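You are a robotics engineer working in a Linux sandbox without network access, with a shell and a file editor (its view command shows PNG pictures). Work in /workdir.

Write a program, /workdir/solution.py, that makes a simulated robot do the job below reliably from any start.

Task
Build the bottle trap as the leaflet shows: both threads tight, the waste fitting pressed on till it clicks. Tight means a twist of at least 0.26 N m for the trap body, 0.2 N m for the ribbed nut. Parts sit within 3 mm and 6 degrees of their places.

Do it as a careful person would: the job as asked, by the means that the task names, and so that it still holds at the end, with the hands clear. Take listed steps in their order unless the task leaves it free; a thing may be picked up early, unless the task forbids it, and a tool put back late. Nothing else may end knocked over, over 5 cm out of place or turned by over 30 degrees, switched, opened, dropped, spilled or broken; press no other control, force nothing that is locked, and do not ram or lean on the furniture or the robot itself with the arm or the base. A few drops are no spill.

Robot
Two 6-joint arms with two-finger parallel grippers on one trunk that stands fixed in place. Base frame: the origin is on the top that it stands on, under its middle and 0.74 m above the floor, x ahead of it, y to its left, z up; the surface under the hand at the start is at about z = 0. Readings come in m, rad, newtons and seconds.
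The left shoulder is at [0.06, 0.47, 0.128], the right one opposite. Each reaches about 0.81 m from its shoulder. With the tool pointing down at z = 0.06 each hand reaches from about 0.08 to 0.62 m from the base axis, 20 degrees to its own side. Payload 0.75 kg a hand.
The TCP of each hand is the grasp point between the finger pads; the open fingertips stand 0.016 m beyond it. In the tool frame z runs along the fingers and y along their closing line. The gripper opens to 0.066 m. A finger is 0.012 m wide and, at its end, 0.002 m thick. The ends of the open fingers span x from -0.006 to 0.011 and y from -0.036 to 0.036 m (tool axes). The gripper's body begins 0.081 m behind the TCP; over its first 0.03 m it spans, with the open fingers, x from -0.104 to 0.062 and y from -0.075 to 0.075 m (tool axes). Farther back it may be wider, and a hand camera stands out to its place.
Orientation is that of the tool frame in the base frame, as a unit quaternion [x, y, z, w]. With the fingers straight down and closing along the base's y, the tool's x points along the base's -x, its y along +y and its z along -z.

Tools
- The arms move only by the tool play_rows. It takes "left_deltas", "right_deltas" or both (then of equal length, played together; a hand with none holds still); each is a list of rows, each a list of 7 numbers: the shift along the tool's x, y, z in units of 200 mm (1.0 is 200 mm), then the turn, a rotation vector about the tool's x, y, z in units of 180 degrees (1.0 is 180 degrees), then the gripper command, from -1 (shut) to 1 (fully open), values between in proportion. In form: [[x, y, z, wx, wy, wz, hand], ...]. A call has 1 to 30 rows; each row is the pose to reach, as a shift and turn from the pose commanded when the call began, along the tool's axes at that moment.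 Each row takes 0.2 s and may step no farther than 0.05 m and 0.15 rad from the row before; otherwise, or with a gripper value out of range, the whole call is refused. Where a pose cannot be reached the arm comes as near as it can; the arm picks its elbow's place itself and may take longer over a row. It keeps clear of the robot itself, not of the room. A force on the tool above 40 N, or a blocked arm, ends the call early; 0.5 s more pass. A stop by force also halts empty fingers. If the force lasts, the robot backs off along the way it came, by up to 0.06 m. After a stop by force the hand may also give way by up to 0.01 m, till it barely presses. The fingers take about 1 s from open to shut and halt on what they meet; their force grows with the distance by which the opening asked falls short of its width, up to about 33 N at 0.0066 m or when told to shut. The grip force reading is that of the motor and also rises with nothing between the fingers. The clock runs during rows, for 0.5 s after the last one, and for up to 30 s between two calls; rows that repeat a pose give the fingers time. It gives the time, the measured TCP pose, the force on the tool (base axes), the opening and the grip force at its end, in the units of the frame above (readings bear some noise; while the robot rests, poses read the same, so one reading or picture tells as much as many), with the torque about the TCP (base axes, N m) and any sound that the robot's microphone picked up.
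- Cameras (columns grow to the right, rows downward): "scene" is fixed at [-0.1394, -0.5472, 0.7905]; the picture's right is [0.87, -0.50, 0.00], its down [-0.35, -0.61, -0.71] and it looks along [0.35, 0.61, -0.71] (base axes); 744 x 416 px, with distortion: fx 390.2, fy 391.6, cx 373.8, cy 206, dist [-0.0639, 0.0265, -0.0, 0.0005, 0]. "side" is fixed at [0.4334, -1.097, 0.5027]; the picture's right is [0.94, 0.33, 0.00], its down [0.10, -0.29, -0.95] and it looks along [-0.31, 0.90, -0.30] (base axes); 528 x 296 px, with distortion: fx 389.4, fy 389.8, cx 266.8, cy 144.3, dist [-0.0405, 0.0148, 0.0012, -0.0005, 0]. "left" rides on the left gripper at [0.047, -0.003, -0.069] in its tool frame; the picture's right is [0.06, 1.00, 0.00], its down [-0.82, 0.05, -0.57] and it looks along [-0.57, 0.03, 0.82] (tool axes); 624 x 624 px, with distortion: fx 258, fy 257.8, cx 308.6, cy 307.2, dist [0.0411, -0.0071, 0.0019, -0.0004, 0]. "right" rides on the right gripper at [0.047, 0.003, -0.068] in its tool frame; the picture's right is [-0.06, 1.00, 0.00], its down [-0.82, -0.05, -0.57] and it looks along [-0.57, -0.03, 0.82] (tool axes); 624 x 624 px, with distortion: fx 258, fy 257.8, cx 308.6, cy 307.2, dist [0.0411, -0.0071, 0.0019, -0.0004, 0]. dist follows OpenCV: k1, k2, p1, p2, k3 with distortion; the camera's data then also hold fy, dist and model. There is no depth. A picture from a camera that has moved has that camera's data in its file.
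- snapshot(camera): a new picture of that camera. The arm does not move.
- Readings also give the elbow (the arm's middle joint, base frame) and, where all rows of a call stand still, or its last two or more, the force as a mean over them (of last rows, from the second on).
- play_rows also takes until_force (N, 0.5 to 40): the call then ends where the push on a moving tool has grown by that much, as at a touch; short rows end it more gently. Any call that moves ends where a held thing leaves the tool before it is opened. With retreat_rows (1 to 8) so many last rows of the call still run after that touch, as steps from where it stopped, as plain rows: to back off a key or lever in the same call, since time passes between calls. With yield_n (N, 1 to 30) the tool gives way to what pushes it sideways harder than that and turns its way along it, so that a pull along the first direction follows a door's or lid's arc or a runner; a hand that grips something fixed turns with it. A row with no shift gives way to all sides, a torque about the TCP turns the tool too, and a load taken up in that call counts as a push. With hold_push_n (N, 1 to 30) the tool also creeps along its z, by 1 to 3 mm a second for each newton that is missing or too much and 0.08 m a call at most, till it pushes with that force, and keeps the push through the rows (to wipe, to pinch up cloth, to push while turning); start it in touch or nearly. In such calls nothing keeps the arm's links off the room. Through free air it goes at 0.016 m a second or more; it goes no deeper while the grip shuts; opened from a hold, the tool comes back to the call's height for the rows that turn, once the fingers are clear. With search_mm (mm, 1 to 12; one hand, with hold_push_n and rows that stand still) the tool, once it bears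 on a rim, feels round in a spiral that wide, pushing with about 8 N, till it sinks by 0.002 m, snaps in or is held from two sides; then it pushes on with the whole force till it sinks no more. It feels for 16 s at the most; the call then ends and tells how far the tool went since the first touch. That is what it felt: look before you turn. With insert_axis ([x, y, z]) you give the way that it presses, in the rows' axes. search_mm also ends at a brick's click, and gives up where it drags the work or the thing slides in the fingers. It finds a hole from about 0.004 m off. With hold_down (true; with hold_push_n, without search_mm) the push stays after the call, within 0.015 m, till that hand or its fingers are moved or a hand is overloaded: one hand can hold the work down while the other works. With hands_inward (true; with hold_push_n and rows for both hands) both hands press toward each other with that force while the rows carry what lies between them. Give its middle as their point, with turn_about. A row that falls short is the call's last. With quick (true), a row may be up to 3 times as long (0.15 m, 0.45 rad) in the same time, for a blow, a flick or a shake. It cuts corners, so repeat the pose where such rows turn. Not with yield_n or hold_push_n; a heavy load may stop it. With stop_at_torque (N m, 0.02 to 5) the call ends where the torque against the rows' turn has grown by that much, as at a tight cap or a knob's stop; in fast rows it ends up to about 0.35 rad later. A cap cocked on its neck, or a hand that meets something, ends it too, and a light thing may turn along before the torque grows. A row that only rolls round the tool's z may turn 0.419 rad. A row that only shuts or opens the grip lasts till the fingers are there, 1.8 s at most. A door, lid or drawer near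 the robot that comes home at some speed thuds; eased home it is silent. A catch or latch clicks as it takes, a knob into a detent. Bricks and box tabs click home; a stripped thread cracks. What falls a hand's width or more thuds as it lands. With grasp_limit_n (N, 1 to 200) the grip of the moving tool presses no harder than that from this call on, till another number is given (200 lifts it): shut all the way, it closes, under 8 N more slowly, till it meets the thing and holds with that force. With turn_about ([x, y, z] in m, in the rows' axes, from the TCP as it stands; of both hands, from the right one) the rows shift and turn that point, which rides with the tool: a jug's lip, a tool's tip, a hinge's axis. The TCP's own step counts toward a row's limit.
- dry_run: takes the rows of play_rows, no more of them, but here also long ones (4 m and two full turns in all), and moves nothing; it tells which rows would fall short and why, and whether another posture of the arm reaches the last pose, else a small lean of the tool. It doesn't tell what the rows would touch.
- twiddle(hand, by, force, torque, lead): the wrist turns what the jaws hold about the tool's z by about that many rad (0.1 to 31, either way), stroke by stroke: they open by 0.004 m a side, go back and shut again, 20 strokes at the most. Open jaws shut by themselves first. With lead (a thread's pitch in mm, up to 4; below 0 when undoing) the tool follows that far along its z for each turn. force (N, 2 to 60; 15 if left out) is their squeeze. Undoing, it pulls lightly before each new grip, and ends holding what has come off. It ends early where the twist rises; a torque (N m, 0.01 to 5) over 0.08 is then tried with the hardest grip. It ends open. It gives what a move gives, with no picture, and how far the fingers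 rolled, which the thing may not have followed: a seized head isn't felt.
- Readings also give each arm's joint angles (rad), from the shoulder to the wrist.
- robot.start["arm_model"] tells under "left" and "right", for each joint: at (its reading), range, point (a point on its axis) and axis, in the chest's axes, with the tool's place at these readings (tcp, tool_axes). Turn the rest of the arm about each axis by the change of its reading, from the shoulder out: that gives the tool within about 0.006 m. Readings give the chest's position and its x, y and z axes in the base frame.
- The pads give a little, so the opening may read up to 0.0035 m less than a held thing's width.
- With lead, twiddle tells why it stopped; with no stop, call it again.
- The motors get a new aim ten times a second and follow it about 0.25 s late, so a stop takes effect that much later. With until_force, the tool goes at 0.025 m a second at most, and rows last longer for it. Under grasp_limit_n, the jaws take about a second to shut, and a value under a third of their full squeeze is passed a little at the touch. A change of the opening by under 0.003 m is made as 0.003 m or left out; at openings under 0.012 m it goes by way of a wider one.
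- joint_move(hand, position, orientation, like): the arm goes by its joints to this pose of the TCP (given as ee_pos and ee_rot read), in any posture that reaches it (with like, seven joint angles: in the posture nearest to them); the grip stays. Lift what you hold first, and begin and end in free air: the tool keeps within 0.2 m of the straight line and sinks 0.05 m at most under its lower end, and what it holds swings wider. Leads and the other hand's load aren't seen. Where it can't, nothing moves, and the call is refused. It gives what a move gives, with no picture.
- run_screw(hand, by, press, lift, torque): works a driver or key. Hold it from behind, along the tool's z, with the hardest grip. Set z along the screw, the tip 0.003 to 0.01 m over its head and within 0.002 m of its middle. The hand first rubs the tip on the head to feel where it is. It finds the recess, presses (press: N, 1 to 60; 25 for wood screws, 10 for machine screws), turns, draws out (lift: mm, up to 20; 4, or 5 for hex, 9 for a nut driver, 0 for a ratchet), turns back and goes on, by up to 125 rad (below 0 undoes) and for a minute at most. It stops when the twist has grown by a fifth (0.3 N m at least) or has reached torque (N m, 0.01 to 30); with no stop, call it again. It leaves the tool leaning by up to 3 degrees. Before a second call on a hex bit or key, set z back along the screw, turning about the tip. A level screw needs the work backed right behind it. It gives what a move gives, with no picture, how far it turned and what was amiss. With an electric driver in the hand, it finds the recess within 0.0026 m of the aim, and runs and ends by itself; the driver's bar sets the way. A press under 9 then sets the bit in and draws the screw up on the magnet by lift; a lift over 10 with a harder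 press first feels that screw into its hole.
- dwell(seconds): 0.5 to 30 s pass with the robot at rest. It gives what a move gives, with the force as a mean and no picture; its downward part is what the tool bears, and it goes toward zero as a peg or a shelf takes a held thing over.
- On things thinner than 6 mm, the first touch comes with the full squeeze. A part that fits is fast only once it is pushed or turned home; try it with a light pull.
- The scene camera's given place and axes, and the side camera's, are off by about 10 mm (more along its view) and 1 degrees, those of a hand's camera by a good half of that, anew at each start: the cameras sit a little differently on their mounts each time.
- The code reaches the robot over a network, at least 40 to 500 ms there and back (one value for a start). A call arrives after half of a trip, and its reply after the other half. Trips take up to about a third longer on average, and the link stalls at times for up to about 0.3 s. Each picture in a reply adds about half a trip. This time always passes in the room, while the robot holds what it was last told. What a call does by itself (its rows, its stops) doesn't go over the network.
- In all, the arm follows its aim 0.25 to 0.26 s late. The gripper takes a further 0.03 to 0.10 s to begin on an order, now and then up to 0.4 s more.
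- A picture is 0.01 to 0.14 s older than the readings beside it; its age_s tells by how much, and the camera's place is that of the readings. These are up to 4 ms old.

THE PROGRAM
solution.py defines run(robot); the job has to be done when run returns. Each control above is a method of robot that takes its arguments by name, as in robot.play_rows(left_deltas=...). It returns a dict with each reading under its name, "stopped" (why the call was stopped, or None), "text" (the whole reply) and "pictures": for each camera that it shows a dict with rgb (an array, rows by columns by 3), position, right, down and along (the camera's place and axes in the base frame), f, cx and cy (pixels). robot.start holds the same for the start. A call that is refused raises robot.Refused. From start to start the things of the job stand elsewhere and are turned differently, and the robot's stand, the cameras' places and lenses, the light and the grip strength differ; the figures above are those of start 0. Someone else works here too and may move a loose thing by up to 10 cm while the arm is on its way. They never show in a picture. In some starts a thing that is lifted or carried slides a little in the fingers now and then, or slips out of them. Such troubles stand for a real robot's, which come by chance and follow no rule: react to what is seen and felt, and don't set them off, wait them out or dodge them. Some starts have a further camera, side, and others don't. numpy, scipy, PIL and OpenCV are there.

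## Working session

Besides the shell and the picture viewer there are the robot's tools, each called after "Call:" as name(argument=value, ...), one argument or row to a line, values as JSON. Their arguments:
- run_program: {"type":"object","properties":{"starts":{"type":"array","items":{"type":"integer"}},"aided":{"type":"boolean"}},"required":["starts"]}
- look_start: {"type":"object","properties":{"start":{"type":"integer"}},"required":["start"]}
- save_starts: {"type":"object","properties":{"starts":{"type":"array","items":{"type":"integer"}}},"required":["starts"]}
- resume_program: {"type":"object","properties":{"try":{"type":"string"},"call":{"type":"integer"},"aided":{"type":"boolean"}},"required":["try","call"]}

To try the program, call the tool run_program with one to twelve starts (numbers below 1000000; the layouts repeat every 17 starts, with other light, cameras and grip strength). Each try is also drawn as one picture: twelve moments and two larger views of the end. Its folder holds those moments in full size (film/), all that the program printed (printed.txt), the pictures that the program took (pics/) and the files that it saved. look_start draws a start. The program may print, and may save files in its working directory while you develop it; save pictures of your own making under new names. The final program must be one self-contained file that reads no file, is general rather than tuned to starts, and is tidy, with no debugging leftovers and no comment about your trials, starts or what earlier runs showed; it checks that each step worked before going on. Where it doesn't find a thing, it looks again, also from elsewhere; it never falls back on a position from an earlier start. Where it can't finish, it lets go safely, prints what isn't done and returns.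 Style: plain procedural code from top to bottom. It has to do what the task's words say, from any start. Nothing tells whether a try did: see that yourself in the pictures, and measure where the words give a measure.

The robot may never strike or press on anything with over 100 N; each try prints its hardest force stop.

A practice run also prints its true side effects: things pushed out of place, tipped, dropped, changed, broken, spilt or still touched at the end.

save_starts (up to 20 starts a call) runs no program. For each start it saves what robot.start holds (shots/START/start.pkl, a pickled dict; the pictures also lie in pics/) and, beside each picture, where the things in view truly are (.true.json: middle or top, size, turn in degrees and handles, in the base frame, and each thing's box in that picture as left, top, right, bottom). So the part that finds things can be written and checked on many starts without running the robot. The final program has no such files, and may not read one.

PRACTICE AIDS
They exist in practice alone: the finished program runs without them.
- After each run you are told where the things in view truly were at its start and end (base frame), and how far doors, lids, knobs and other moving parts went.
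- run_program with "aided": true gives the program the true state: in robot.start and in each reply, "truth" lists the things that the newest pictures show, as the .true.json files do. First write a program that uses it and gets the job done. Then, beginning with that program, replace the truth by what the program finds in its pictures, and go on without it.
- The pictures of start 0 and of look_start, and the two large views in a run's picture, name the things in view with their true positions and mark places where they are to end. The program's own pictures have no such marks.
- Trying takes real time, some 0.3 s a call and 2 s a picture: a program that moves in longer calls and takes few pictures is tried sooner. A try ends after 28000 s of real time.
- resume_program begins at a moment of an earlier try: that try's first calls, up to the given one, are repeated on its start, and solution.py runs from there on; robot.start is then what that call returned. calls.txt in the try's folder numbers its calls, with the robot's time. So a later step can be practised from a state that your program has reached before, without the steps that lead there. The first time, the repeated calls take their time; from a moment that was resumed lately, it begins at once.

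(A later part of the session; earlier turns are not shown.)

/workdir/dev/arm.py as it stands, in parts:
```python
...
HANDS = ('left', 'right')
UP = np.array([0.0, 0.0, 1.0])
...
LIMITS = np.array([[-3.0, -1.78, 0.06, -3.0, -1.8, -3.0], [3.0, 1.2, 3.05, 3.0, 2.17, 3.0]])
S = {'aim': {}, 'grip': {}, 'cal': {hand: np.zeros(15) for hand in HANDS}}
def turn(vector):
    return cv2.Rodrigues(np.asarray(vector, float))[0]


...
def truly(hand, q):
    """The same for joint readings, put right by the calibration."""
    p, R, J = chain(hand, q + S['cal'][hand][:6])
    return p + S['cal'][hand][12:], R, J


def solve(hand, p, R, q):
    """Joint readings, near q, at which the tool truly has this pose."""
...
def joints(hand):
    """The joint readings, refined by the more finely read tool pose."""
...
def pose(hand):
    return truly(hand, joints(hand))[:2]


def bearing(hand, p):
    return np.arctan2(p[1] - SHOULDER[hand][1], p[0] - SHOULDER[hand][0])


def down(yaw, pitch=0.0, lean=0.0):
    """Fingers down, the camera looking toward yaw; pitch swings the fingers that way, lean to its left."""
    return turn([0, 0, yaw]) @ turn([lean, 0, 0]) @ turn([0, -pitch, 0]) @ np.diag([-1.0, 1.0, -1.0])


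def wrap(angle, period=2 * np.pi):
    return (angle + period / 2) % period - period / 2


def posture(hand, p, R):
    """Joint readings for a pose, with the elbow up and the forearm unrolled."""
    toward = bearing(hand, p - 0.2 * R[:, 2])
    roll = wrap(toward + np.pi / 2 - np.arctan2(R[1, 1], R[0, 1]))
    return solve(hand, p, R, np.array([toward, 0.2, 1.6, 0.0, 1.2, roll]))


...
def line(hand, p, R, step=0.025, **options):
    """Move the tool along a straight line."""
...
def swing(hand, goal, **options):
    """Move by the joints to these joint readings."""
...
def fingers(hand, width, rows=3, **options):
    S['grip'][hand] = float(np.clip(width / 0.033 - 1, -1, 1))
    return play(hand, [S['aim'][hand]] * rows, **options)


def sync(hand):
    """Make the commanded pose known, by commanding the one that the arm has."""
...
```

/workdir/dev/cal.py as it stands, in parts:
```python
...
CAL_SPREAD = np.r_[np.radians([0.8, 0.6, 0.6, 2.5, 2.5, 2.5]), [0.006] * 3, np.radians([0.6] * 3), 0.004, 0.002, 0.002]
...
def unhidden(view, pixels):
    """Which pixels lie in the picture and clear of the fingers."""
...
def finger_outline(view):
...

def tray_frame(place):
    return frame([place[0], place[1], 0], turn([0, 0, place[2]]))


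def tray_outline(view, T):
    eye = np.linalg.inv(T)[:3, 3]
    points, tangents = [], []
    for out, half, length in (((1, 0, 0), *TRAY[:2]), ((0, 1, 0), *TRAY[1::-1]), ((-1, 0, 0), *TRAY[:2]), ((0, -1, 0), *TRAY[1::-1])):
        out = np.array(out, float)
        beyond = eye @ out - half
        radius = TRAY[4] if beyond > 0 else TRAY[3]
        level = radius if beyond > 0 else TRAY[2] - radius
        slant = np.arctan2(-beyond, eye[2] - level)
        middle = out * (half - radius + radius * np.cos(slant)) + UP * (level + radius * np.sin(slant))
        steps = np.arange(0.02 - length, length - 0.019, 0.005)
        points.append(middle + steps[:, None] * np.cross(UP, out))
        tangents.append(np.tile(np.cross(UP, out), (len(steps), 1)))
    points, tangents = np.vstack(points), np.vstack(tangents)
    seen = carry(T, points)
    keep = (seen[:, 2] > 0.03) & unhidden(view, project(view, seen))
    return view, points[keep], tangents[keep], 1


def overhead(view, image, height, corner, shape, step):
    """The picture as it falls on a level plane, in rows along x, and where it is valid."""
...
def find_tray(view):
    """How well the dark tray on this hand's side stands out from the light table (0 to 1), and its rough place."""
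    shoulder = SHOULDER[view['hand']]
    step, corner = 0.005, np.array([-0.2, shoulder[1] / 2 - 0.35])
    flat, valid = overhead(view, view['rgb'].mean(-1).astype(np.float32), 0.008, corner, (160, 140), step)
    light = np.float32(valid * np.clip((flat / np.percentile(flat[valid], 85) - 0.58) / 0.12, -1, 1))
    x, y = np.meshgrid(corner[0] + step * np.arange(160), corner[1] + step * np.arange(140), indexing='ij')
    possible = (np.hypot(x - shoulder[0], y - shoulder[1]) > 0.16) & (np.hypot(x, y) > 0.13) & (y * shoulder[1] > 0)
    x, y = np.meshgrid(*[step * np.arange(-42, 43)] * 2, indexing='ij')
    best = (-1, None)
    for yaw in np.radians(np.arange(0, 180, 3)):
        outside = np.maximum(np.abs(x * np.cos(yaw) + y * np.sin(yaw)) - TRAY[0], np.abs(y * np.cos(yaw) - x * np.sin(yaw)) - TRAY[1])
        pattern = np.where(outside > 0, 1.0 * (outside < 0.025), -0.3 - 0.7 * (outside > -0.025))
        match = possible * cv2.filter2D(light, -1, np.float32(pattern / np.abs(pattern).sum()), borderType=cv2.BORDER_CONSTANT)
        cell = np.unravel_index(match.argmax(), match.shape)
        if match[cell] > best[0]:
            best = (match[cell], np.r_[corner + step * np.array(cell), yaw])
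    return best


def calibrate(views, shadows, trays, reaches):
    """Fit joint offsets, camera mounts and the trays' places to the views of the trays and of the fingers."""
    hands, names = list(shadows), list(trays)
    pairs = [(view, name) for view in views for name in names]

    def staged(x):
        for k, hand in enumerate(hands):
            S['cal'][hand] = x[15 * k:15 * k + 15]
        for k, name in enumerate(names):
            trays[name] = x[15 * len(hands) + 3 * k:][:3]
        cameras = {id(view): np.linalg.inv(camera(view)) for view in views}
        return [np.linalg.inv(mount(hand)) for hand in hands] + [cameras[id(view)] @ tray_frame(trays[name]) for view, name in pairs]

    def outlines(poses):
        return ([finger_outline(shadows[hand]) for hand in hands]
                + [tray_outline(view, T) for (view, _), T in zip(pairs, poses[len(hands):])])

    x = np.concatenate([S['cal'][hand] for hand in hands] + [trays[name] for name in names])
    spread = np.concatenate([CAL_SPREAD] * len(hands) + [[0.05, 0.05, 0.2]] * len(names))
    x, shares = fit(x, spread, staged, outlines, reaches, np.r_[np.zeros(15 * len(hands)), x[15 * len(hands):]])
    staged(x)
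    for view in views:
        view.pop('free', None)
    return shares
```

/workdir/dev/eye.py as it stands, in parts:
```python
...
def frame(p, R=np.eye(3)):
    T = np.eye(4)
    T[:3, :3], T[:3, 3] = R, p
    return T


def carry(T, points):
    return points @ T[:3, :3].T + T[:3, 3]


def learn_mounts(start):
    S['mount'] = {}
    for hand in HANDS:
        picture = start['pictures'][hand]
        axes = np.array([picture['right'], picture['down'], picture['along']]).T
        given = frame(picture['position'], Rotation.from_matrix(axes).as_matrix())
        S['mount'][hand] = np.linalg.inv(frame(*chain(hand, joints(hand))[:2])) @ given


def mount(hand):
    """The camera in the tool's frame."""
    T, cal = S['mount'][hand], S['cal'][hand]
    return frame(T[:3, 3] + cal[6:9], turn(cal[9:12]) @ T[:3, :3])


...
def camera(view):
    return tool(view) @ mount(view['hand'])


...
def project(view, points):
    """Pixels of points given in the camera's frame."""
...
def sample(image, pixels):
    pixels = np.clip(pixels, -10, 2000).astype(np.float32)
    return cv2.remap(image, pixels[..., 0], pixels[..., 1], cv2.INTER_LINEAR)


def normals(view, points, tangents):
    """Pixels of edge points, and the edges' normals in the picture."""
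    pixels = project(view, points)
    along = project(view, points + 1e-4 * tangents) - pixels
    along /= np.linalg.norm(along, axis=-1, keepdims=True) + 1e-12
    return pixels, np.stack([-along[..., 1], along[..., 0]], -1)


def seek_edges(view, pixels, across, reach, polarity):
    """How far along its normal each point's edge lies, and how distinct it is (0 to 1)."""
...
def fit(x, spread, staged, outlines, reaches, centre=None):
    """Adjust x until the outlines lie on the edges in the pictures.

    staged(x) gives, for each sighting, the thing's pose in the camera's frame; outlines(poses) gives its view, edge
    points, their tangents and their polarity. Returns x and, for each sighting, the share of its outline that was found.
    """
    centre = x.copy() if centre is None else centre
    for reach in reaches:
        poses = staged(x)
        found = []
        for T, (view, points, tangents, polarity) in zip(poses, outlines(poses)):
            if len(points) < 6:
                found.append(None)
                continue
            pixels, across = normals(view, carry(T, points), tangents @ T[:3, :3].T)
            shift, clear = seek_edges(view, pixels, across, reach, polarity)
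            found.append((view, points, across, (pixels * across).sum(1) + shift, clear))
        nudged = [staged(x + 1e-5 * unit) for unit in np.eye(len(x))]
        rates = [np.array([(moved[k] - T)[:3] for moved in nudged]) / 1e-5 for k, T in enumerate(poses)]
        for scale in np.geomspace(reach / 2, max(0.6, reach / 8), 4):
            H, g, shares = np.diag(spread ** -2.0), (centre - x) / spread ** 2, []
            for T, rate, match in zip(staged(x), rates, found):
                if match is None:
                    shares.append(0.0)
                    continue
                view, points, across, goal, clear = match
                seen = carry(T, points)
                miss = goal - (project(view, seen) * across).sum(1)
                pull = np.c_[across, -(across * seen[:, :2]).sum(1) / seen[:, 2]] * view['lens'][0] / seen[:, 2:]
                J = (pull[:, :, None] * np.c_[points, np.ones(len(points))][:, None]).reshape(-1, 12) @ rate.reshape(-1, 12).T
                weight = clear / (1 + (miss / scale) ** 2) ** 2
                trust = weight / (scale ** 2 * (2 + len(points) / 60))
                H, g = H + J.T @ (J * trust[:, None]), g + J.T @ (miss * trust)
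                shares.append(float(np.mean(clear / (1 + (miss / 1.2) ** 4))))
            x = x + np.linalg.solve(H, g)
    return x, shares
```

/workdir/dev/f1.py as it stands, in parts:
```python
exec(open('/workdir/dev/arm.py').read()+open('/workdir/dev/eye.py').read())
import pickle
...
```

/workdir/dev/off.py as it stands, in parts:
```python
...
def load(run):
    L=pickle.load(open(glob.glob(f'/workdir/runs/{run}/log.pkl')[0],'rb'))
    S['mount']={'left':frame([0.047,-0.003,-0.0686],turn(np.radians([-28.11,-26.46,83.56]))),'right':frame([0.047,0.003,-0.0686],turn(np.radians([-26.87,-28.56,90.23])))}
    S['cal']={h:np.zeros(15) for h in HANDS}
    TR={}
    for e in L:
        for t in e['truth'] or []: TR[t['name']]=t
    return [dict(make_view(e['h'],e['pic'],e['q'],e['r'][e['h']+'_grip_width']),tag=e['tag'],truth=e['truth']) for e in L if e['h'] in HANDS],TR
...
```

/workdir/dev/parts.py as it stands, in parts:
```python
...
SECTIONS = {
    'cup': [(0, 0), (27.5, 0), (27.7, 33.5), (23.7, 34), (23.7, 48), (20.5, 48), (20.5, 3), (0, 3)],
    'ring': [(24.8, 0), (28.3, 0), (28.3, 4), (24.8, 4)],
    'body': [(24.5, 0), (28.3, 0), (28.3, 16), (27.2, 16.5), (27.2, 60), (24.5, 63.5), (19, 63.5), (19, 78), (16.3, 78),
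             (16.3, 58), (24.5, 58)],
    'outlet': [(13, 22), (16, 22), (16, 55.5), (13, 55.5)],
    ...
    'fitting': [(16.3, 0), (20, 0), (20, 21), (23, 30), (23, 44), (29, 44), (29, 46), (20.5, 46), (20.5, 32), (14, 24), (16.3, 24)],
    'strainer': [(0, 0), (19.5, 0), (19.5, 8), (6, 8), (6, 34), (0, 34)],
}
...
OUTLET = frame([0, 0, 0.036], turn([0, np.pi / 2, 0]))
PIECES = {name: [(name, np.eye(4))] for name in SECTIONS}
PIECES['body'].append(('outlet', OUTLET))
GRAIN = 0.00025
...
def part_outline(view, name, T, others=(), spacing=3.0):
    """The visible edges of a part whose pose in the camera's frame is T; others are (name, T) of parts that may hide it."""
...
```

View /workdir/pics/a.png

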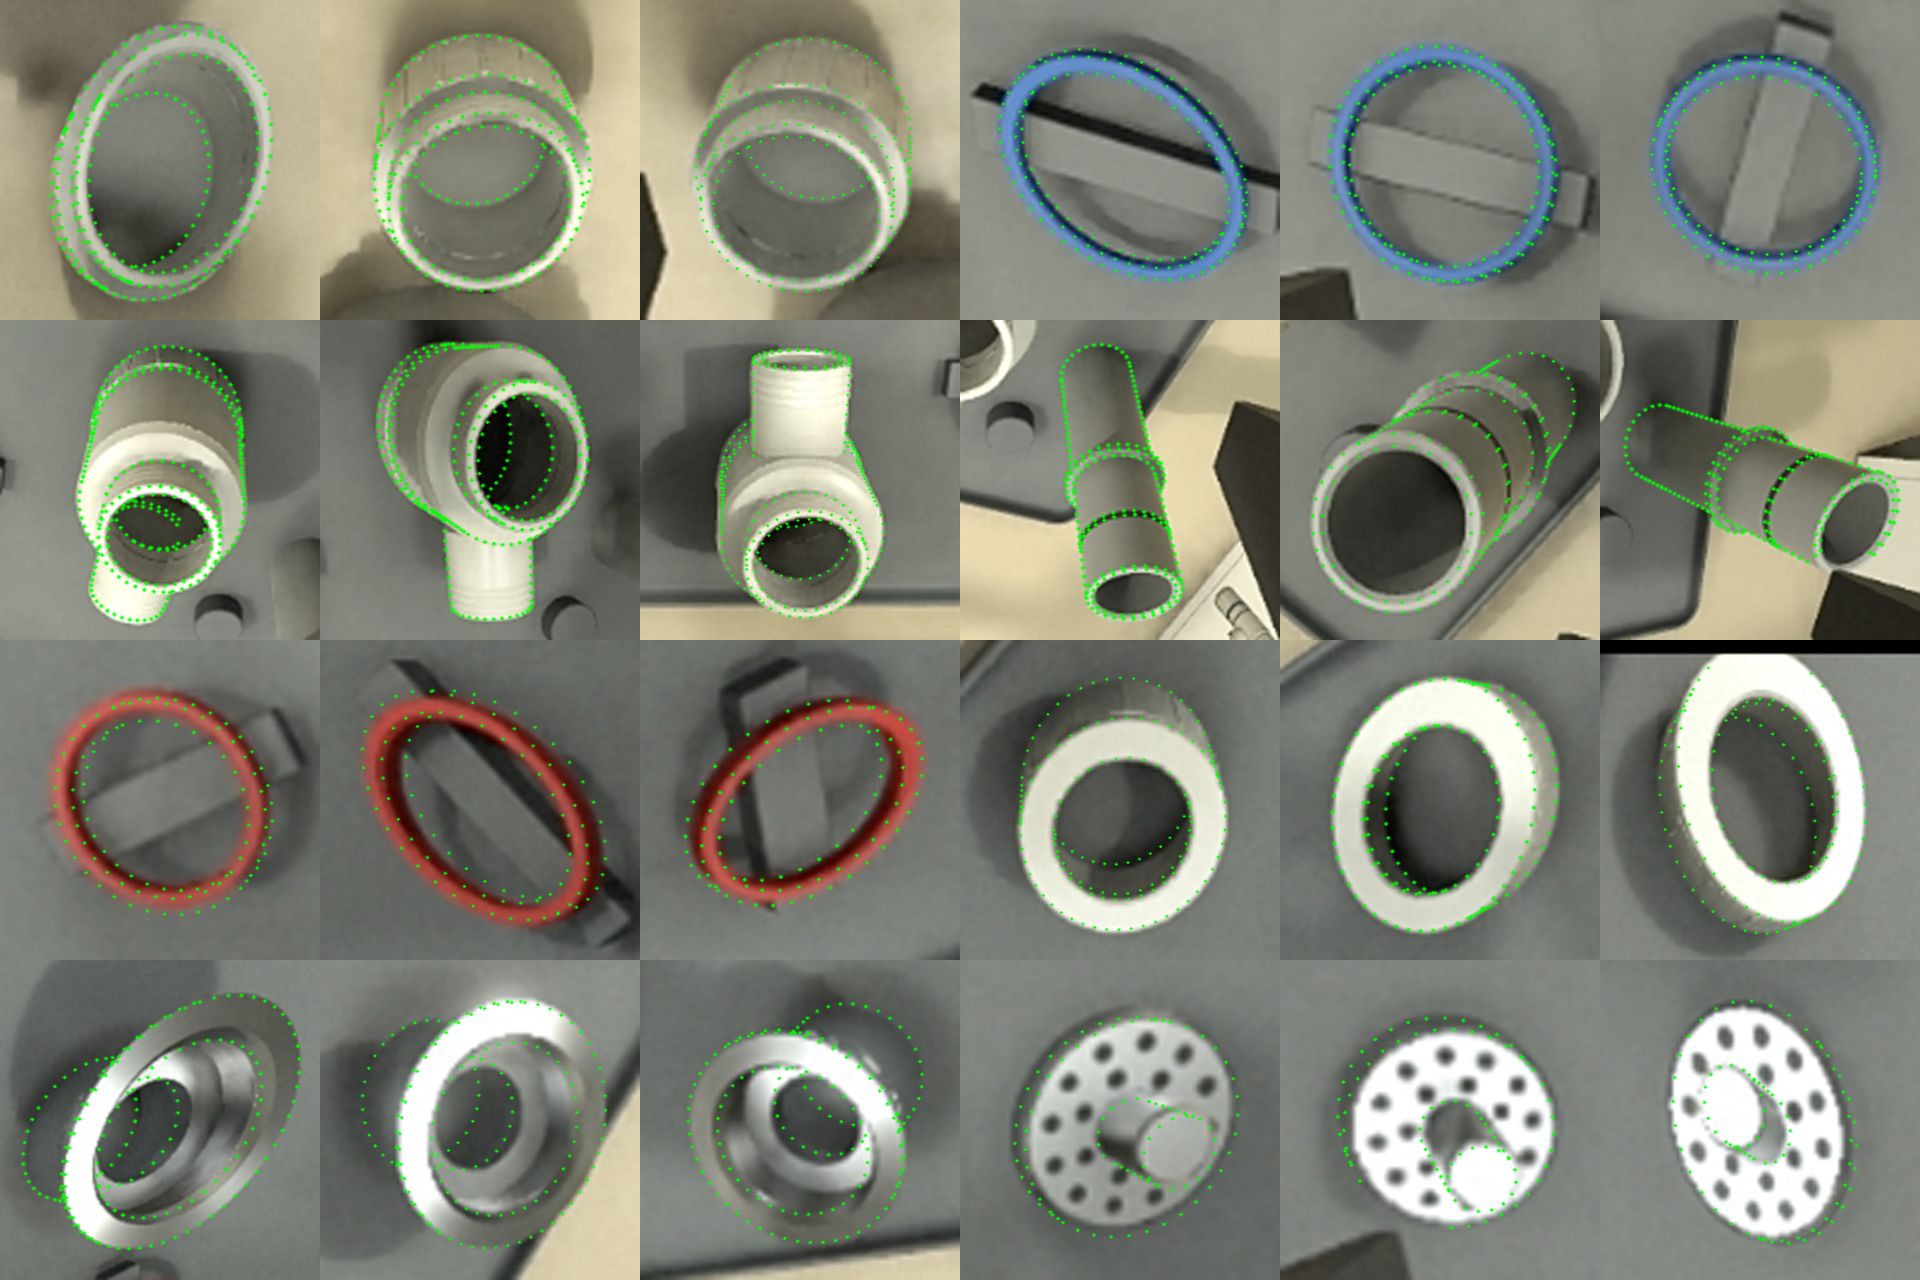

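```bash
cd /workdir; python3 - <<'E'
import json,glob
for s in range(17):
    for f in glob.glob(f'shots/{s}/pics/*.true.json'):
        t=[t for t in json.load(open(f))['things'] if t['name']=='trap body']
        if t: print(s,{k:v for k,v in t[0].items() if k not in('name','box')}); break
E
cat > dev/find.py <<'E'


# ---------------------------------------------------------------- finding parts

HEIGHT = {name: 1e-3 * max(z for _, z in section) for name, section in SECTIONS.items()}
FLOOR, RIB = 0.004, 0.012
AREA, CELL = (np.array([-0.15, -0.5]), (480, 800)), 0.00125
HUE = {'ring': np.array([-1.0, 0.0, 1.0]), 'washer': np.array([1.0, -1.0, 0.0])}


def grain(views, height):
    """The direction of edges on a level plane, as cosine and sine of twice their normal's angle, over all views."""
    total, count = 0, 0
    for view in views:
        flat, valid = overhead(view, view['rgb'].astype(np.float32), height, *AREA, CELL)
        x, y = np.meshgrid(*[corner + CELL * np.arange(size) for corner, size in zip(*AREA)], indexing='ij')
        eye = camera(view)[:3, 3]
        valid &= np.hypot(x - eye[0], y - eye[1]) < 1.1 * (eye[2] - height)
        flat = cv2.GaussianBlur(np.log(flat + 40), (0, 0), 0.8)
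        gx, gy = cv2.Sobel(flat, -1, 0, 1) / 8, cv2.Sobel(flat, -1, 1, 0) / 8
        xx, xy, yy = (gx * gx).mean(-1), (gx * gy).mean(-1), (gy * gy).mean(-1)
        total = total + valid * np.array([xx - yy, 2 * xy]) / (xx + yy + 0.03 ** 2)
        count = count + valid
    return np.float32(total / (count + 1.0))


def peaks(field, points, normal_angles, count):
    """The places where edges through these points, with these normals, match best, each with its match."""
    cells = np.int32(np.round(points / CELL)) + 50
    match = 0
    for channel, wave in zip(field, (np.cos, np.sin)):
        pattern = np.zeros((101, 101), np.float32)
        np.add.at(pattern, tuple(cells.T), wave(2 * normal_angles) / len(cells))
        match = match + cv2.filter2D(channel, -1, pattern, borderType=cv2.BORDER_CONSTANT)
    found = []
    for _ in range(count):
        i, j = np.unravel_index(match.argmax(), match.shape)
        found.append((float(match[i, j]), AREA[0] + CELL * np.array([i, j])))
        match[max(i - 8, 0):i + 9, max(j - 8, 0):j + 9] = -1
    return found


def standing_guesses(name, views):
    top = max(z for _, z in SECTIONS[name]) if name != 'strainer' else SECTIONS[name][2][1]
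    radii = [1e-3 * r for r, z in SECTIONS[name] if z == top and r > 10]
    angles = np.tile(np.radians(np.arange(0, 360, 2)), len(radii))
    points = np.repeat(radii, 180)[:, None] * np.c_[np.cos(angles), np.sin(angles)]
    found = []
    for base in (RIB, FLOOR / 2) if name in HUE else (FLOOR, 0.0):
        found += [(match, frame([*place, base])) for match, place in peaks(grain(views, base + top / 1000), points, angles, 5)]
    return [T for _, T in sorted(found, key=lambda guess: -guess[0])[:6]]


def lying_guesses(name, views):
    radius = 1e-3 * SECTIONS[name][1][0]
    field = grain(views, FLOOR + radius)
    along = np.tile(np.linspace(-0.4, 0.4, 50) * HEIGHT[name], 6)
    aside = np.repeat(radius * np.array([-1.1, -1.05, -1, 1, 1.05, 1.1]), 50)
    found = []
    for heading in np.radians(np.arange(0, 180, 5)):
        points = np.c_[along, aside] @ turn([0, 0, heading])[:2, :2].T
        found += [(match, place, heading) for match, place in peaks(field, points, np.full(300, heading + np.pi / 2), 2)]
    guesses, taken = [], []
    for _, place, heading in sorted(found, key=lambda guess: -guess[0]):
        if len(taken) < 3 and all(np.linalg.norm(place - p) > 0.02 or abs(wrap(heading - h, np.pi)) > 0.4 for p, h in taken):
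            taken.append((place, heading))
            for way in (heading, heading + np.pi):
                R = turn([0, 0, way]) @ turn([0, np.pi / 2, 0])
                guesses += [frame(np.r_[place, FLOOR + radius] - R[:, 2] * (HEIGHT[name] / 2 + shift), R) for shift in (-0.016, -0.008, 0, 0.008)]
    return guesses


def shifted(T, x):
    """The pose T moved by x[:3] and turned by x[3:] about its own place, both in its own axes."""
    return T @ frame(x[:3], turn(x[3:]))


def refine(name, T, views, spread, reaches=(4, 2), others=(), held=False):
    """Fit a part's pose (in the tool's frame if held) to the views; also gives the share of its outline that was found."""
    eyes = [np.linalg.inv(mount(view['hand']) if held else camera(view)) for view in views]
    around = [[(part, np.linalg.inv(camera(view)) @ where) for part, where in others] for view in views]
    counts = []

    def outlines(poses):
        seen = [part_outline(view, name, P, near) for view, P, near in zip(views, poses, around)]
        counts[:] = [len(outline[1]) for outline in seen]
        return seen

    x, shares = fit(np.zeros(6), np.maximum(spread, 1e-7), lambda x: [eye @ shifted(T, x) for eye in eyes], outlines, reaches)
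    return shifted(T, x), float(np.dot(shares, counts) / (sum(counts) + 20))


def clearest(views, p, count):
    """The views that show this place largest."""
    def size(view):
        seen = carry(np.linalg.inv(camera(view)), p + 0.02 * np.r_[np.eye(3), -np.eye(3)])
        return np.mean(unhidden(view, project(view, seen)) & (seen[:, 2] > 0.03)) ** 2 / np.linalg.norm(seen[0])
    return sorted(views, key=size)[-count:]


def tint(name, T, views):
    """How strongly a rubber ring's own colour shows along its top."""
    r = 1e-3 * np.mean([r for r, _ in SECTIONS[name]])
    angles = np.radians(np.arange(0, 360, 10))
    points = carry(T, np.c_[r * np.cos(angles), r * np.sin(angles), np.full(36, HEIGHT[name])])
    colours = []
    for view in views:
        pixels = project(view, carry(np.linalg.inv(camera(view)), points))
        colours += list(sample(view['rgb'], pixels[None])[0][unhidden(view, pixels)])
    colours = np.array(colours + [np.zeros(3)], float)
    return float(np.median(colours @ HUE[name] / (colours.max(1) + 10)))


def aim_outlet(T, views, others=()):
    """Turn the trap body about its axis so that its outlet lies where the views show it."""
    def match(P):
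        total = []
        for view in views:
            seen = np.linalg.inv(camera(view)) @ P
            _, points, tangents, _ = part_outline(view, 'outlet', seen @ OUTLET, [('body', seen)])
            if len(points):
                shift, clear = seek_edges(view, *normals(view, carry(seen @ OUTLET, points), tangents @ (seen @ OUTLET)[:3, :3].T), 3, 0)
                total += list(clear ** 3 / (1 + (shift / 2) ** 2))
        return sum(total) / (len(total) + 30)
    turned = [shifted(T, [0, 0, 0, 0, 0, angle]) for angle in np.radians(np.arange(0, 360, 6))]
    return max((P for P in turned if P[2, 0] > -0.4), key=match)


def find(name, views, known):
    """The best pose for a part in these views, away from the known parts, and the share of its outline that was found."""
    guesses = standing_guesses(name, views) + (lying_guesses(name, views) if name == 'body' else [])
    best = (np.eye(4), 0.0)
    for T in guesses:
        middle = carry(T, UP * HEIGHT[name] / 2)
        if any(np.linalg.norm((carry(P, UP * HEIGHT[part] / 2) - middle)[:2]) < 0.03 for part, P in known.items()):
            continue
        near = clearest(views, middle, 4)
        spread = [0.003, 0.003, 0.002, 0, 0, 0] if T[2, 2] > 0.5 else [0.002, 0.004, 0.006, 0.08, 0.02, 0]
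        T, share = refine('barrel' if name == 'body' else name, T, near, spread, (5, 3, 2), list(known.items()))
        if name in HUE and tint(name, T, near) < 0.25:
            continue
        if S.get('verbose'): print('     ',name,np.round(T[:3,3]*1000),round(T[2,2]),round(share,2))
        if share > best[1]:
            best = (T, share)
    if name == 'body' and best[1]:
        near = clearest(views, carry(best[0], UP * HEIGHT[name] / 2), 5)
        best = refine(name, aim_outlet(best[0], near), near, [0.002, 0.002, 0.002, 0.02, 0.02, 0.1], others=list(known.items()))
    return best
E
python3 - <<'E'
s=open('/workdir/dev/parts.py').read()
s=s.replace("PIECES['body'].append(('outlet', OUTLET))","PIECES.update(barrel=[('body', np.eye(4))], body=[('body', np.eye(4)), ('outlet', OUTLET)])")
open('/workdir/dev/parts.py','w').write(s)
E
cat > dev/p2.py <<'E'
exec(''.join(open(f'/workdir/dev/{n}.py').read() for n in ('arm','eye','cal','parts','find','off')))
S['verbose']=len(sys.argv)==2
for s in sys.argv[1:]:
    V,TR=load(f'012_start{s}'); S['cal'],trays=pickle.load(open(f'/workdir/dev/cal_{s}.pkl','rb'))
    tt=np.array(sorted([(t['centre'][:2]) for n,t in TR.items() if 'tray' in n],key=lambda t:-t[1]))
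    known={}; t0=time.time()
    for name in ('ring','washer','nut','cup','tube','fitting','body','strainer'):
        T,sh=find(name,V,known); known[name]=T
        t=[v for k,v in TR.items() if name in k and 'tray' not in k][0]; c=np.array(t['centre'])
        h=HANDS[int(c[1]<0)]; c[:2]+=trays[h][:2]-tt[int(c[1]<0)]
        m=carry(T,np.array([0.0135*(name=='body'),0,HEIGHT[name]/2]))
        print(s,name,round(sh,2),(m-c)*1000,round(time.time()-t0),(np.round(T[:3,[0,2]].T,2).tolist(),t['yaw'],t['tilt']) if name=='body' else '')
    pickle.dump(known,open(f'/workdir/dev/known_{s}.pkl','wb'))
E
python3 dev/p2.py 12
```

```text
0 {'centre': [0.237, 0.322, 0.031], 'size': [0.084, 0.057, 0.078], 'yaw': 144.0, 'tilt': 91, 'foot_top_z': [0.0, 0.063]}
1 {'centre': [0.173, 0.246, 0.043], 'size': [0.084, 0.057, 0.078], 'yaw': -75.0, 'tilt': 0, 'foot_top_z': [0.004, 0.082]}
2 {'centre': [0.16, 0.254, 0.043], 'size': [0.084, 0.057, 0.078], 'yaw': -62.0, 'tilt': 0, 'foot_top_z': [0.004, 0.082]}
3 {'centre': [0.223, 0.265, 0.029], 'size': [0.084, 0.057, 0.078], 'yaw': 82.0, 'tilt': 90, 'foot_top_z': [-0.008, 0.066]}
4 {'centre': [0.172, 0.242, 0.043], 'size': [0.084, 0.057, 0.078], 'yaw': -81.0, 'tilt': 0, 'foot_top_z': [0.004, 0.082]}
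5 {'centre': [0.132, 0.262, 0.043], 'size': [0.084, 0.057, 0.078], 'yaw': -84.0, 'tilt': 0, 'foot_top_z': [0.004, 0.082]}
6 {'centre': [-0.004, -0.268, 0.031], 'size': [0.084, 0.057, 0.078], 'yaw': -160.0, 'tilt': 91, 'foot_top_z': [-0.001, 0.063]}
7 {'centre': [0.148, 0.317, 0.031], 'size': [0.084, 0.057, 0.078], 'yaw': 66.0, 'tilt': 91, 'foot_top_z': [0.0, 0.063]}
8 {'centre': [0.054, -0.246, 0.029], 'size': [0.084, 0.057, 0.078], 'yaw': 133.0, 'tilt': 91, 'foot_top_z': [-0.009, 0.066]}
9 {'centre': [0.24, 0.295, 0.029], 'size': [0.084, 0.057, 0.078], 'yaw': 66.0, 'tilt': 91, 'foot_top_z': [-0.009, 0.066]}
10 {'centre': [0.147, 0.274, 0.031], 'size': [0.084, 0.057, 0.078], 'yaw': 91.0, 'tilt': 91, 'foot_top_z': [-0.001, 0.063]}
11 {'centre': [0.175, 0.311, 0.029], 'size': [0.084, 0.057, 0.078], 'yaw': 40.0, 'tilt': 91, 'foot_top_z': [-0.009, 0.066]}
12 {'centre': [0.175, 0.336, 0.031], 'size': [0.084, 0.057, 0.078], 'yaw': 114.0, 'tilt': 91, 'foot_top_z': [-0.001, 0.063]}
13 {'centre': [0.16, -0.277, 0.029], 'size': [0.084, 0.057, 0.078], 'yaw': -43.0, 'tilt': 91, 'foot_top_z': [-0.009, 0.066]}
14 {'centre': [0.124, 0.274, 0.043], 'size': [0.084, 0.057, 0.078], 'yaw': -65.0, 'tilt': 0, 'foot_top_z': [0.004, 0.082]}
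15 {'centre': [0.139, 0.282, 0.043], 'size': [0.084, 0.057, 0.078], 'yaw': -73.0, 'tilt': 0, 'foot_top_z': [0.004, 0.082]}
16 {'centre': [0.131, 0.267, 0.043], 'size': [0.084, 0.057, 0.078], 'yaw': -96.0, 'tilt': 0, 'foot_top_z': [0.004, 0.082]}
      ring [ 92. 252.  12.] 1 0.8
      ring [ 91. 255.   4.] 1 0.48
12 ring 0.8 [-1.32 -1.18 -0.08] 5 
      washer [  31. -176.   12.] 1 0.7
      washer [  28. -176.    4.] 1 0.55
12 washer 0.7 [1.42 2.52 0.16] 10 
      nut [  30. -263.    5.] 1 0.75
      nut [  30. -263.    5.] 1 0.73
      nut [ 110. -164.    4.] 1 0.33
      nut [ 114. -165.   -0.] 1 0.33
12 nut 0.75 [0.36 1.48 1.28] 15 
      cup [128.  16.   1.] 1 0.49
      cup [128.  16.   3.] 1 0.51
      cup [ 115. -163.    4.] 1 0.34
      cup [ 114. -163.   -1.] 1 0.34
12 cup 0.51 [-2.62 -1.51  2.99] 20 
      tube [174. 185.   3.] 1 0.64
      tube [174. 185.   2.] 1 0.64
      tube [  61. -325.    3.] 1 0.13
      tube [  60. -327.    0.] 1 0.15
      tube [ 57. -51.   1.] 1 0.14
      tube [ 59. -50.   5.] 1 0.14
12 tube 0.64 [-1.94 -1.7  -1.28] 26 
      fitting [ 115. -162.    4.] 1 0.52
      fitting [ 115. -162.    3.] 1 0.51
12 fitting 0.52 [ 1.85  1.03 -0.44] 31 
      body [29. -7.  4.] 1 0.27
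      body [156. 309.  33.] 0 0.23
      body [145. 305.  34.] 0 0.7
      body [141. 302.  34.] 0 0.35
      body [132. 298.  34.] 0 0.22
      body [198. 328.  32.] 0 0.27
      body [204. 331.  34.] 0 0.25
      body [213. 334.  33.] 0 0.43
      body [218. 337.  34.] 0 0.35
      body [ 65. 310.  31.] 0 0.15
      body [ 58. 309.  32.] 0 0.16
      body [ 50. 308.  32.] 0 0.13
      body [ 42. 309.  32.] 0 0.11
      body [112. 314.  32.] 0 0.15
      body [119. 314.  32.] 0 0.14
      body [127. 316.  32.] 0 0.11
      body [136. 317.  32.] 0 0.15
      body [176. 321.  33.] 0 0.14
      body [168. 317.  33.] 0 0.2
      body [160. 315.  32.] 0 0.2
      body [152. 314.  33.] 0 0.17
      body [219. 333.  32.] 0 0.32
      body [227. 334.  33.] 0 0.18
      body [235. 336.  32.] 0 0.18
      body [242. 338.  32.] 0 0.15
12 body 0.65 [-0.08 -1.4   3.53] 42 ([[-0.4, 0.91, 0.1], [0.92, 0.4, -0.02]], 114.0, 91)
      strainer [ 150. -271.    4.] 1 0.61
      strainer [ 151. -271.    3.] 1 0.62
12 strainer 0.62 [ 0.21  1.11 -1.23] 46 
```

```bash
cd /workdir; python3 - <<'E'
import pickle
for s in (6,13):
    L=pickle.load(open(f'runs/012_start{s}/log.pkl','rb'))
    print({t['name']:(t['centre'],t['yaw']) for e in L for t in e['truth'] if 'leaf' in t['name']})
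L=pickle.load(open(f'runs/011_start8/log.pkl','rb'))
print({t['name']:(t['centre'],t['yaw']) for e in L for t in e['truth'] if 'leaf' in t['name']})

s=open('dev/eye.py').read()
s=s.replace("""    centre = x.copy() if centre is None else centre
""","""    centre = x.copy() if centre is None else centre
    free = np.eye(len(x))[np.array(spread) > 0]
    spread = free @ spread
""").replace("for unit in np.eye(len(x))]","for unit in free]").replace("(centre - x) / spread ** 2, []","free @ (centre - x) / spread ** 2, []").replace("x = x + np.linalg.solve(H, g)","x = x + np.linalg.solve(H, g) @ free")
s=s.replace('''def learn_mounts''','''def shifted(T, x):
    """The pose T moved by x[:3] and turned by x[3:] about its own place, both in its own axes."""
    return T @ frame(x[:3], turn(x[3:]))


def learn_mounts''')
open('dev/eye.py','w').write(s)

s=open('dev/find.py').read()
a=s.index('def shifted'); b=s.index('def refine'); s=s[:a]+s[b:]
s=s.replace("np.maximum(spread, 1e-7)","spread")
a=s.index('    total, count = 0, 0'); b=s.index('def peaks')
s=s[:a]+'''    total, count = np.zeros((2, *AREA[1]), np.float32), np.ones(AREA[1], np.float32)
    for view in views:
        eye = camera(view)[:3, 3]
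        sight = eye[2] - height
        low, high = (np.int32(np.clip((eye[:2] + side * sight - AREA[0]) / CELL, 0, AREA[1])) for side in (-1, 1))
        if (high - low).min() < 10:
            continue
        flat, valid = overhead(view, view['rgb'].astype(np.float32), height, AREA[0] + CELL * low, high - low, CELL)
        flat = cv2.GaussianBlur(np.log(flat + 40), (0, 0), 0.8)
        gx, gy = cv2.Sobel(flat, -1, 0, 1) / 8, cv2.Sobel(flat, -1, 1, 0) / 8
        xx, xy, yy = (cv2.transform(product, np.full((1, 3), 1 / 3)) for product in (gx * gx, gx * gy, gy * gy))
        total[:, low[0]:high[0], low[1]:high[1]] += valid * np.array([xx - yy, 2 * xy]) / (xx + yy + 0.03 ** 2)
        count[low[0]:high[0], low[1]:high[1]] += valid
    return total / count


'''+s[b:]
s+='''

def calibrate(views, shadows, things, reaches):
    """Fit joint offsets, camera mounts and the things' poses to the views of the things and of the fingers."""
    hands, names, first = list(shadows), list(things), dict(things)
    pairs = [(view, name) for view in views for name in names
             if name not in PIECES or np.linalg.norm(camera(view)[:3, 3] - things[name][:3, 3]) < 0.42]

    def staged(x):
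        S['cal'].update(zip(hands, x[:15 * len(hands)].reshape(-1, 15)))
        things.update({name: shifted(first[name], step) for name, step in zip(names, x[15 * len(hands):].reshape(-1, 6))})
        eyes = {id(view): np.linalg.inv(camera(view)) for view in views}
        return [np.linalg.inv(mount(hand)) for hand in hands] + [eyes[id(view)] @ things[name] for view, name in pairs]

    def outlines(poses):
        seen = [finger_outline(shadows[hand]) for hand in hands]
        for (view, name), T in zip(pairs, poses[len(hands):]):
            eye = T @ np.linalg.inv(things[name])
            others = [(part, eye @ things[part]) for part in names if part in PIECES and part != name]
            seen.append(part_outline(view, name, T, others) if name in PIECES else tray_outline(view, T))
        return seen

    spread = [CAL_SPREAD] * len(hands)
    for name in names:
        if name not in PIECES:
            spread.append([0.05, 0.05, 0, 0, 0, 0.2])
        else:
            spread.append([0.01, 0.01, 0.002, 0, 0, 0.1 * (name == 'body')] if things[name][2, 2] > 0.9 else [0.01] * 3 + [0.1] * 3)
    x = np.concatenate([S['cal'][hand] for hand in hands] + [np.zeros(6 * len(names))])
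    x, shares = fit(x, np.concatenate(spread), staged, outlines, reaches, np.zeros(len(x)))
    staged(x)
    for view in views:
        view.pop('free', None)
    return shares
'''
open('dev/find.py','w').write(s)
s=open('dev/cal.py').read()
s=s[:s.index('def calibrate')].rstrip()+'\n'
a=s.index('def tray_frame'); b=s.index('def tray_outline'); s=s[:a]+s[b:]
s=s.replace("np.r_[corner + step * np.array(cell), yaw]","frame([*(corner + step * np.array(cell)), 0], turn([0, 0, yaw]))")
open('dev/cal.py','w').write(s)
E
cat > dev/room.py <<'E'


# ---------------------------------------------------------------- getting about

SIDE = {'left': 1, 'right': -1}
GIRTH = {name: 1e-3 * max(r for r, _ in section) for name, section in SECTIONS.items()}


def box(x, y, z):
    return np.array(np.meshgrid(*[np.linspace(*span, max(2, int((span[1] - span[0]) / 0.014) + 1)) for span in (x, y, z)])).reshape(3, -1).T


def hand_points(width):
    """Points on the fingers, the gripper's body and the cameras, in the tool's frame."""
    tip = np.array([[-0.002, 0, 0.016], [0.009, 0, 0.016], [-0.002, 0.003, 0.016], [0.009, 0.003, 0.016]])
    knuckle = np.array([[-0.027, 0.005, -0.05], [0.03, 0.005, -0.05], [-0.02, 0.032, -0.05], [0.03, 0.032, -0.05]])
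    finger = np.vstack([np.linspace(tip, knuckle, 8).reshape(-1, 3), box((-0.025, 0.028), (0.005, 0.036), (-0.08, -0.05))]) + [0, width / 2, 0]
    return np.vstack([finger, finger * [1, -1, 1], box((-0.035, 0.035), (-0.075, 0.075), (-0.11, -0.081)),
                      box((-0.104, -0.04), (-0.024, 0.024), (-0.13, -0.09)), box((0.035, 0.064), (-0.02, 0.02), (-0.09, -0.063))])


def clearance(points, but=()):
    """How far these points stay from the parts, the mast and the places where the leaflet may lean."""
    x, y, z = points.T
    gaps = [np.hypot(x, y) - np.where(z < 0.1, 0.05, 0.03), np.maximum(np.abs(x - 0.115) * -1 + 0.2 + 0.4 * z, np.abs(y) - 0.34)]
    for name, T in S['things'].items():
        for piece, inner in PIECES.get(name, []) if name not in but else []:
            local = carry(np.linalg.inv(T @ inner), points)
            beyond = np.c_[np.hypot(local[:, 0], local[:, 1]) - GIRTH[piece], np.abs(local[:, 2] - HEIGHT[piece] / 2) - HEIGHT[piece] / 2]
            gaps.append(np.linalg.norm(np.maximum(beyond, 0), axis=1) + np.minimum(beyond.max(1), 0))
    return float(np.min(gaps))


def reachable(hand, p, R):
    q = posture(hand, p, R)
    return bool((q > LIMITS[0]).all() and (q < LIMITS[1]).all() and np.linalg.norm(truly(hand, q)[0] - p) < 1e-4)


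def visit(hand, p, yaw=0.0, pitch=0.0, lean=0.0):
    """Swing to a place above the parts; the angles are in degrees, yaw counted from the arm's own bearing."""
    p = np.array(p, float)
    R = down(bearing(hand, p) + SIDE[hand] * np.radians(yaw), np.radians(pitch), SIDE[hand] * np.radians(lean))
    if reachable(hand, p, R):
        swing(hand, posture(hand, p, R))
        return True
    return False


def park(hand):
    visit(hand, [0.2, SIDE[hand] * 0.45, 0.3])


def views_from(hand, spot, stations):
    """Look from each station: x and y (to the hand's own side) from the spot, height, and the angles of visit."""
    return [look(hand) for x, y, z, *angles in stations if visit(hand, [spot[0] + x, spot[1] + SIDE[hand] * y, z], *angles)]


def survey():
    """Calibrate both arms on the trays and find all parts."""
    views, shadows, things = [], {}, {}
    for hand in HANDS:
        seen = views_from(hand, [0.14, SIDE[hand] * 0.23], [(0, 0, 0.28, 0), (0, 0, 0.26, -85), (0, 0, 0.26, 85)])
        match, tray = max((find_tray(view) for view in seen), key=lambda guess: guess[0])
        seen += views_from(hand, tray[:2, 3], [(0.02, -0.03, 0.2, 165, -10), (-0.02, 0.09, 0.2, 0, 15), (0.07, 0.02, 0.21, 0, 0, -25),
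                                               (-0.06, 0.02, 0.21, 0, 0, 25), (0, -0.04, 0.24, 0, -25), (0, -0.17, 0.2, 0)])
        shadows[hand] = dict(seen[0], rgb=np.uint8(np.sort([view['rgb'] for view in seen], 0)[-3:].mean(0)))
        calibrate([], {hand: shadows[hand]}, {}, [45, 30, 15, 8, 4, 2])
        guesses = [find_tray(view) for view in seen[:3]]
        best = int(np.argmax([match for match, _ in guesses]))
        seen.insert(0, seen.pop(best))
        own = {hand: guesses[best][1]}
        for count in (1, 2, 3, 4, 6, len(seen)):
            calibrate(seen[:count], {hand: shadows[hand]}, own, [30, 20, 10, 4] if count < 4 else [15, 6, 3])
        things.update(own)
        views += seen
        park(hand)
    calibrate(views, shadows, things, [15, 8, 4, 2])
    parts = {}
    for name in ('ring', 'washer', 'nut', 'cup', 'tube', 'fitting', 'body', 'strainer'):
        parts[name], share = find(name, views, parts)
        print(name, np.round(parts[name][:3, 3], 4), round(share, 2))
    things.update(parts)
    for hand in HANDS:
        views += views_from(hand, things['cup'][:2, 3], [(0, 0.01, 0.22, 0), (0.02, 0, 0.14, 90), (0.02, 0, 0.14, -90), (0, 0.02, 0.13, 0),
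                                                        (0, 0.05, 0.17, 0, 30), (0, 0.01, 0.19, 165)])
        park(hand)
    shares = calibrate(views, shadows, things, [6, 3, 2])
    S['things'] = things
    S['survey'] = views, shadows
    print('shares', np.round(np.percentile([s for s in shares if s], [10, 50, 90]), 2))


def wake(robot):
    S['robot'], S['now'] = robot, robot.start
    learn_mounts(robot.start)
    for hand in HANDS:
        S['grip'][hand] = 1.0
        sync(hand)
        p, R = pose(hand)
        line(hand, np.r_[p[:2], max(p[2], 0.3)], R)
    for hand in HANDS:
        park(hand)
E
cat > dev/dbg.py <<'E'


import pickle,os,glob
np.set_printoptions(precision=3,suppress=True,linewidth=200)
LOG=[]; TRUTH={}; N=[0]
_call=call; _look=look
def call(name,**kw):
    r=_call(name,**kw); N[0]+=1
    TRUTH.update({t['name']:t for t in r.get('truth',[])})
    if 'clock' in r and (r['stopped'] or extras(r)): print('   !',N[0],name,r['stopped'] or '',*extras(r))
    return r
def extras(r): return [l for l in r['text'].split('\n') if l.strip() and not l.startswith(('left_','right_','chest','clock','left joints','right joints'))]
def look(h):
    v=_look(h); LOG.append(dict(v,n=N[0],truth=dict(TRUTH),cal={k:c.copy() for k,c in S['cal'].items()})); return v
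def rep(h,tag=''):
    r=S['now']; p,R=pose(h)
    print(f"#{N[0]} {r['clock']:.0f}s {tag} {h} p",np.round(p*1000,1),'z',np.round(np.degrees(R[:2,2]),1),'q5',round(joints(h)[5],2),'F',r[h+'_force'],'T',r[h+'_wrist_torque'],'w',r[h+'_grip_width'],'g',r[h+'_gripper_force'])
def TT(n): return [v for k,v in TRUTH.items() if n in k and 'tray' not in k][0]
def tell(*names):
    call('snapshot',camera='scene')
    for n in names:
        t=TT(n); print('   TRUTH',t['name'],t['centre'],'rel cup',np.round((np.array(t['centre'])-TT('cup')['centre'])[:2]*1000),'yaw',t['yaw'],'tilt',t['tilt'],t['foot_top_z'],t['size'])
def slim(o):
    if isinstance(o,dict): return {k:slim(v) for k,v in o.items() if k not in ('robot','smooth','free','solid','pictures','now')}
    if isinstance(o,(list,tuple)): return type(o)(slim(v) for v in o)
    return o
def checkpoint(tag):
    call('dwell',seconds=0.5)
    pickle.dump((slim(S),N[0],TRUTH),open(f'state_{tag}.pkl','wb')); print('CHECKPOINT',tag,'call',N[0])
def restore(robot,run,tag):
    s,N[0],t=pickle.load(open(glob.glob(f'/workdir/runs/{run}/state_{tag}.pkl')[0],'rb')); S.update(s); TRUTH.update(t)
    S['robot'],S['now']=robot,robot.start
def end(): pickle.dump((slim(LOG),slim({k:v for k,v in S.items() if k!='survey'})),open('log.pkl','wb'))
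D=np.radians
def mm(v): return np.round(np.array(v)*1000,1)
E
cat > dev/e3.py <<'E'
def run(robot):
    wake(robot); survey(); checkpoint('survey')
    for h in HANDS: print(h,np.degrees(S['cal'][h][:6]),mm(S['cal'][h][6:9]),np.degrees(S['cal'][h][9:12]),mm(S['cal'][h][12:]))
    for name in SECTIONS:
        if name=='outlet': continue
        T=S['things'][name]; h=HANDS[int(T[1,3]<0)]; top=T[:3,3]+UP*HEIGHT[name]
        print(name,mm(T[:3,3]),TT(name)['centre'])
        n=0
        for yaw in (0,100,-100,50,-50,160):
            got=False
            for back,up,pitch in ((-0.035,0.028,0),(0.01,0.028,0),(0.03,0.02,35)):
                a=bearing(h,top)+D(yaw); p=top+UP*up-back*np.array([np.cos(a),np.sin(a),0]); R=down(a,D(pitch))
                P=carry(frame(p,R),hand_points(0.066))
                if min(clearance(P+UP*k) for k in (0,0.02,0.05,0.08))<0.012 or not reachable(h,p,R) or not reachable(h,np.r_[p[:2],0.19],R): continue
                c,Rc=pose(h); line(h,np.r_[c[:2],0.19],Rc); swing(h,posture(h,np.r_[p[:2],0.19],R)); line(h,p,R); look(h); LOG[-1]['tag']=name; got=True
            n+=got
            if n==3: break
        c,Rc=pose(h); line(h,np.r_[c[:2],0.2],Rc); park(h)
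    end()
E
cat > dev/mk.sh <<'E'
#!/bin/bash
cd /workdir/dev; cat arm.py eye.py cal.py parts.py find.py room.py $( [ -f job.py ] && echo job.py ) dbg.py $1.py > ../solution.py; python3 -m py_compile ../solution.py
E
chmod +x dev/mk.sh; dev/mk.sh e3
```

```text
{'trap leaflet': ([-0.203, 0.082, 0.133], 77.0)}
{'trap leaflet': ([-0.177, -0.1, 0.133], 92.0)}
{'trap leaflet': ([-0.173, -0.103, 0.133], 92.0)}
```

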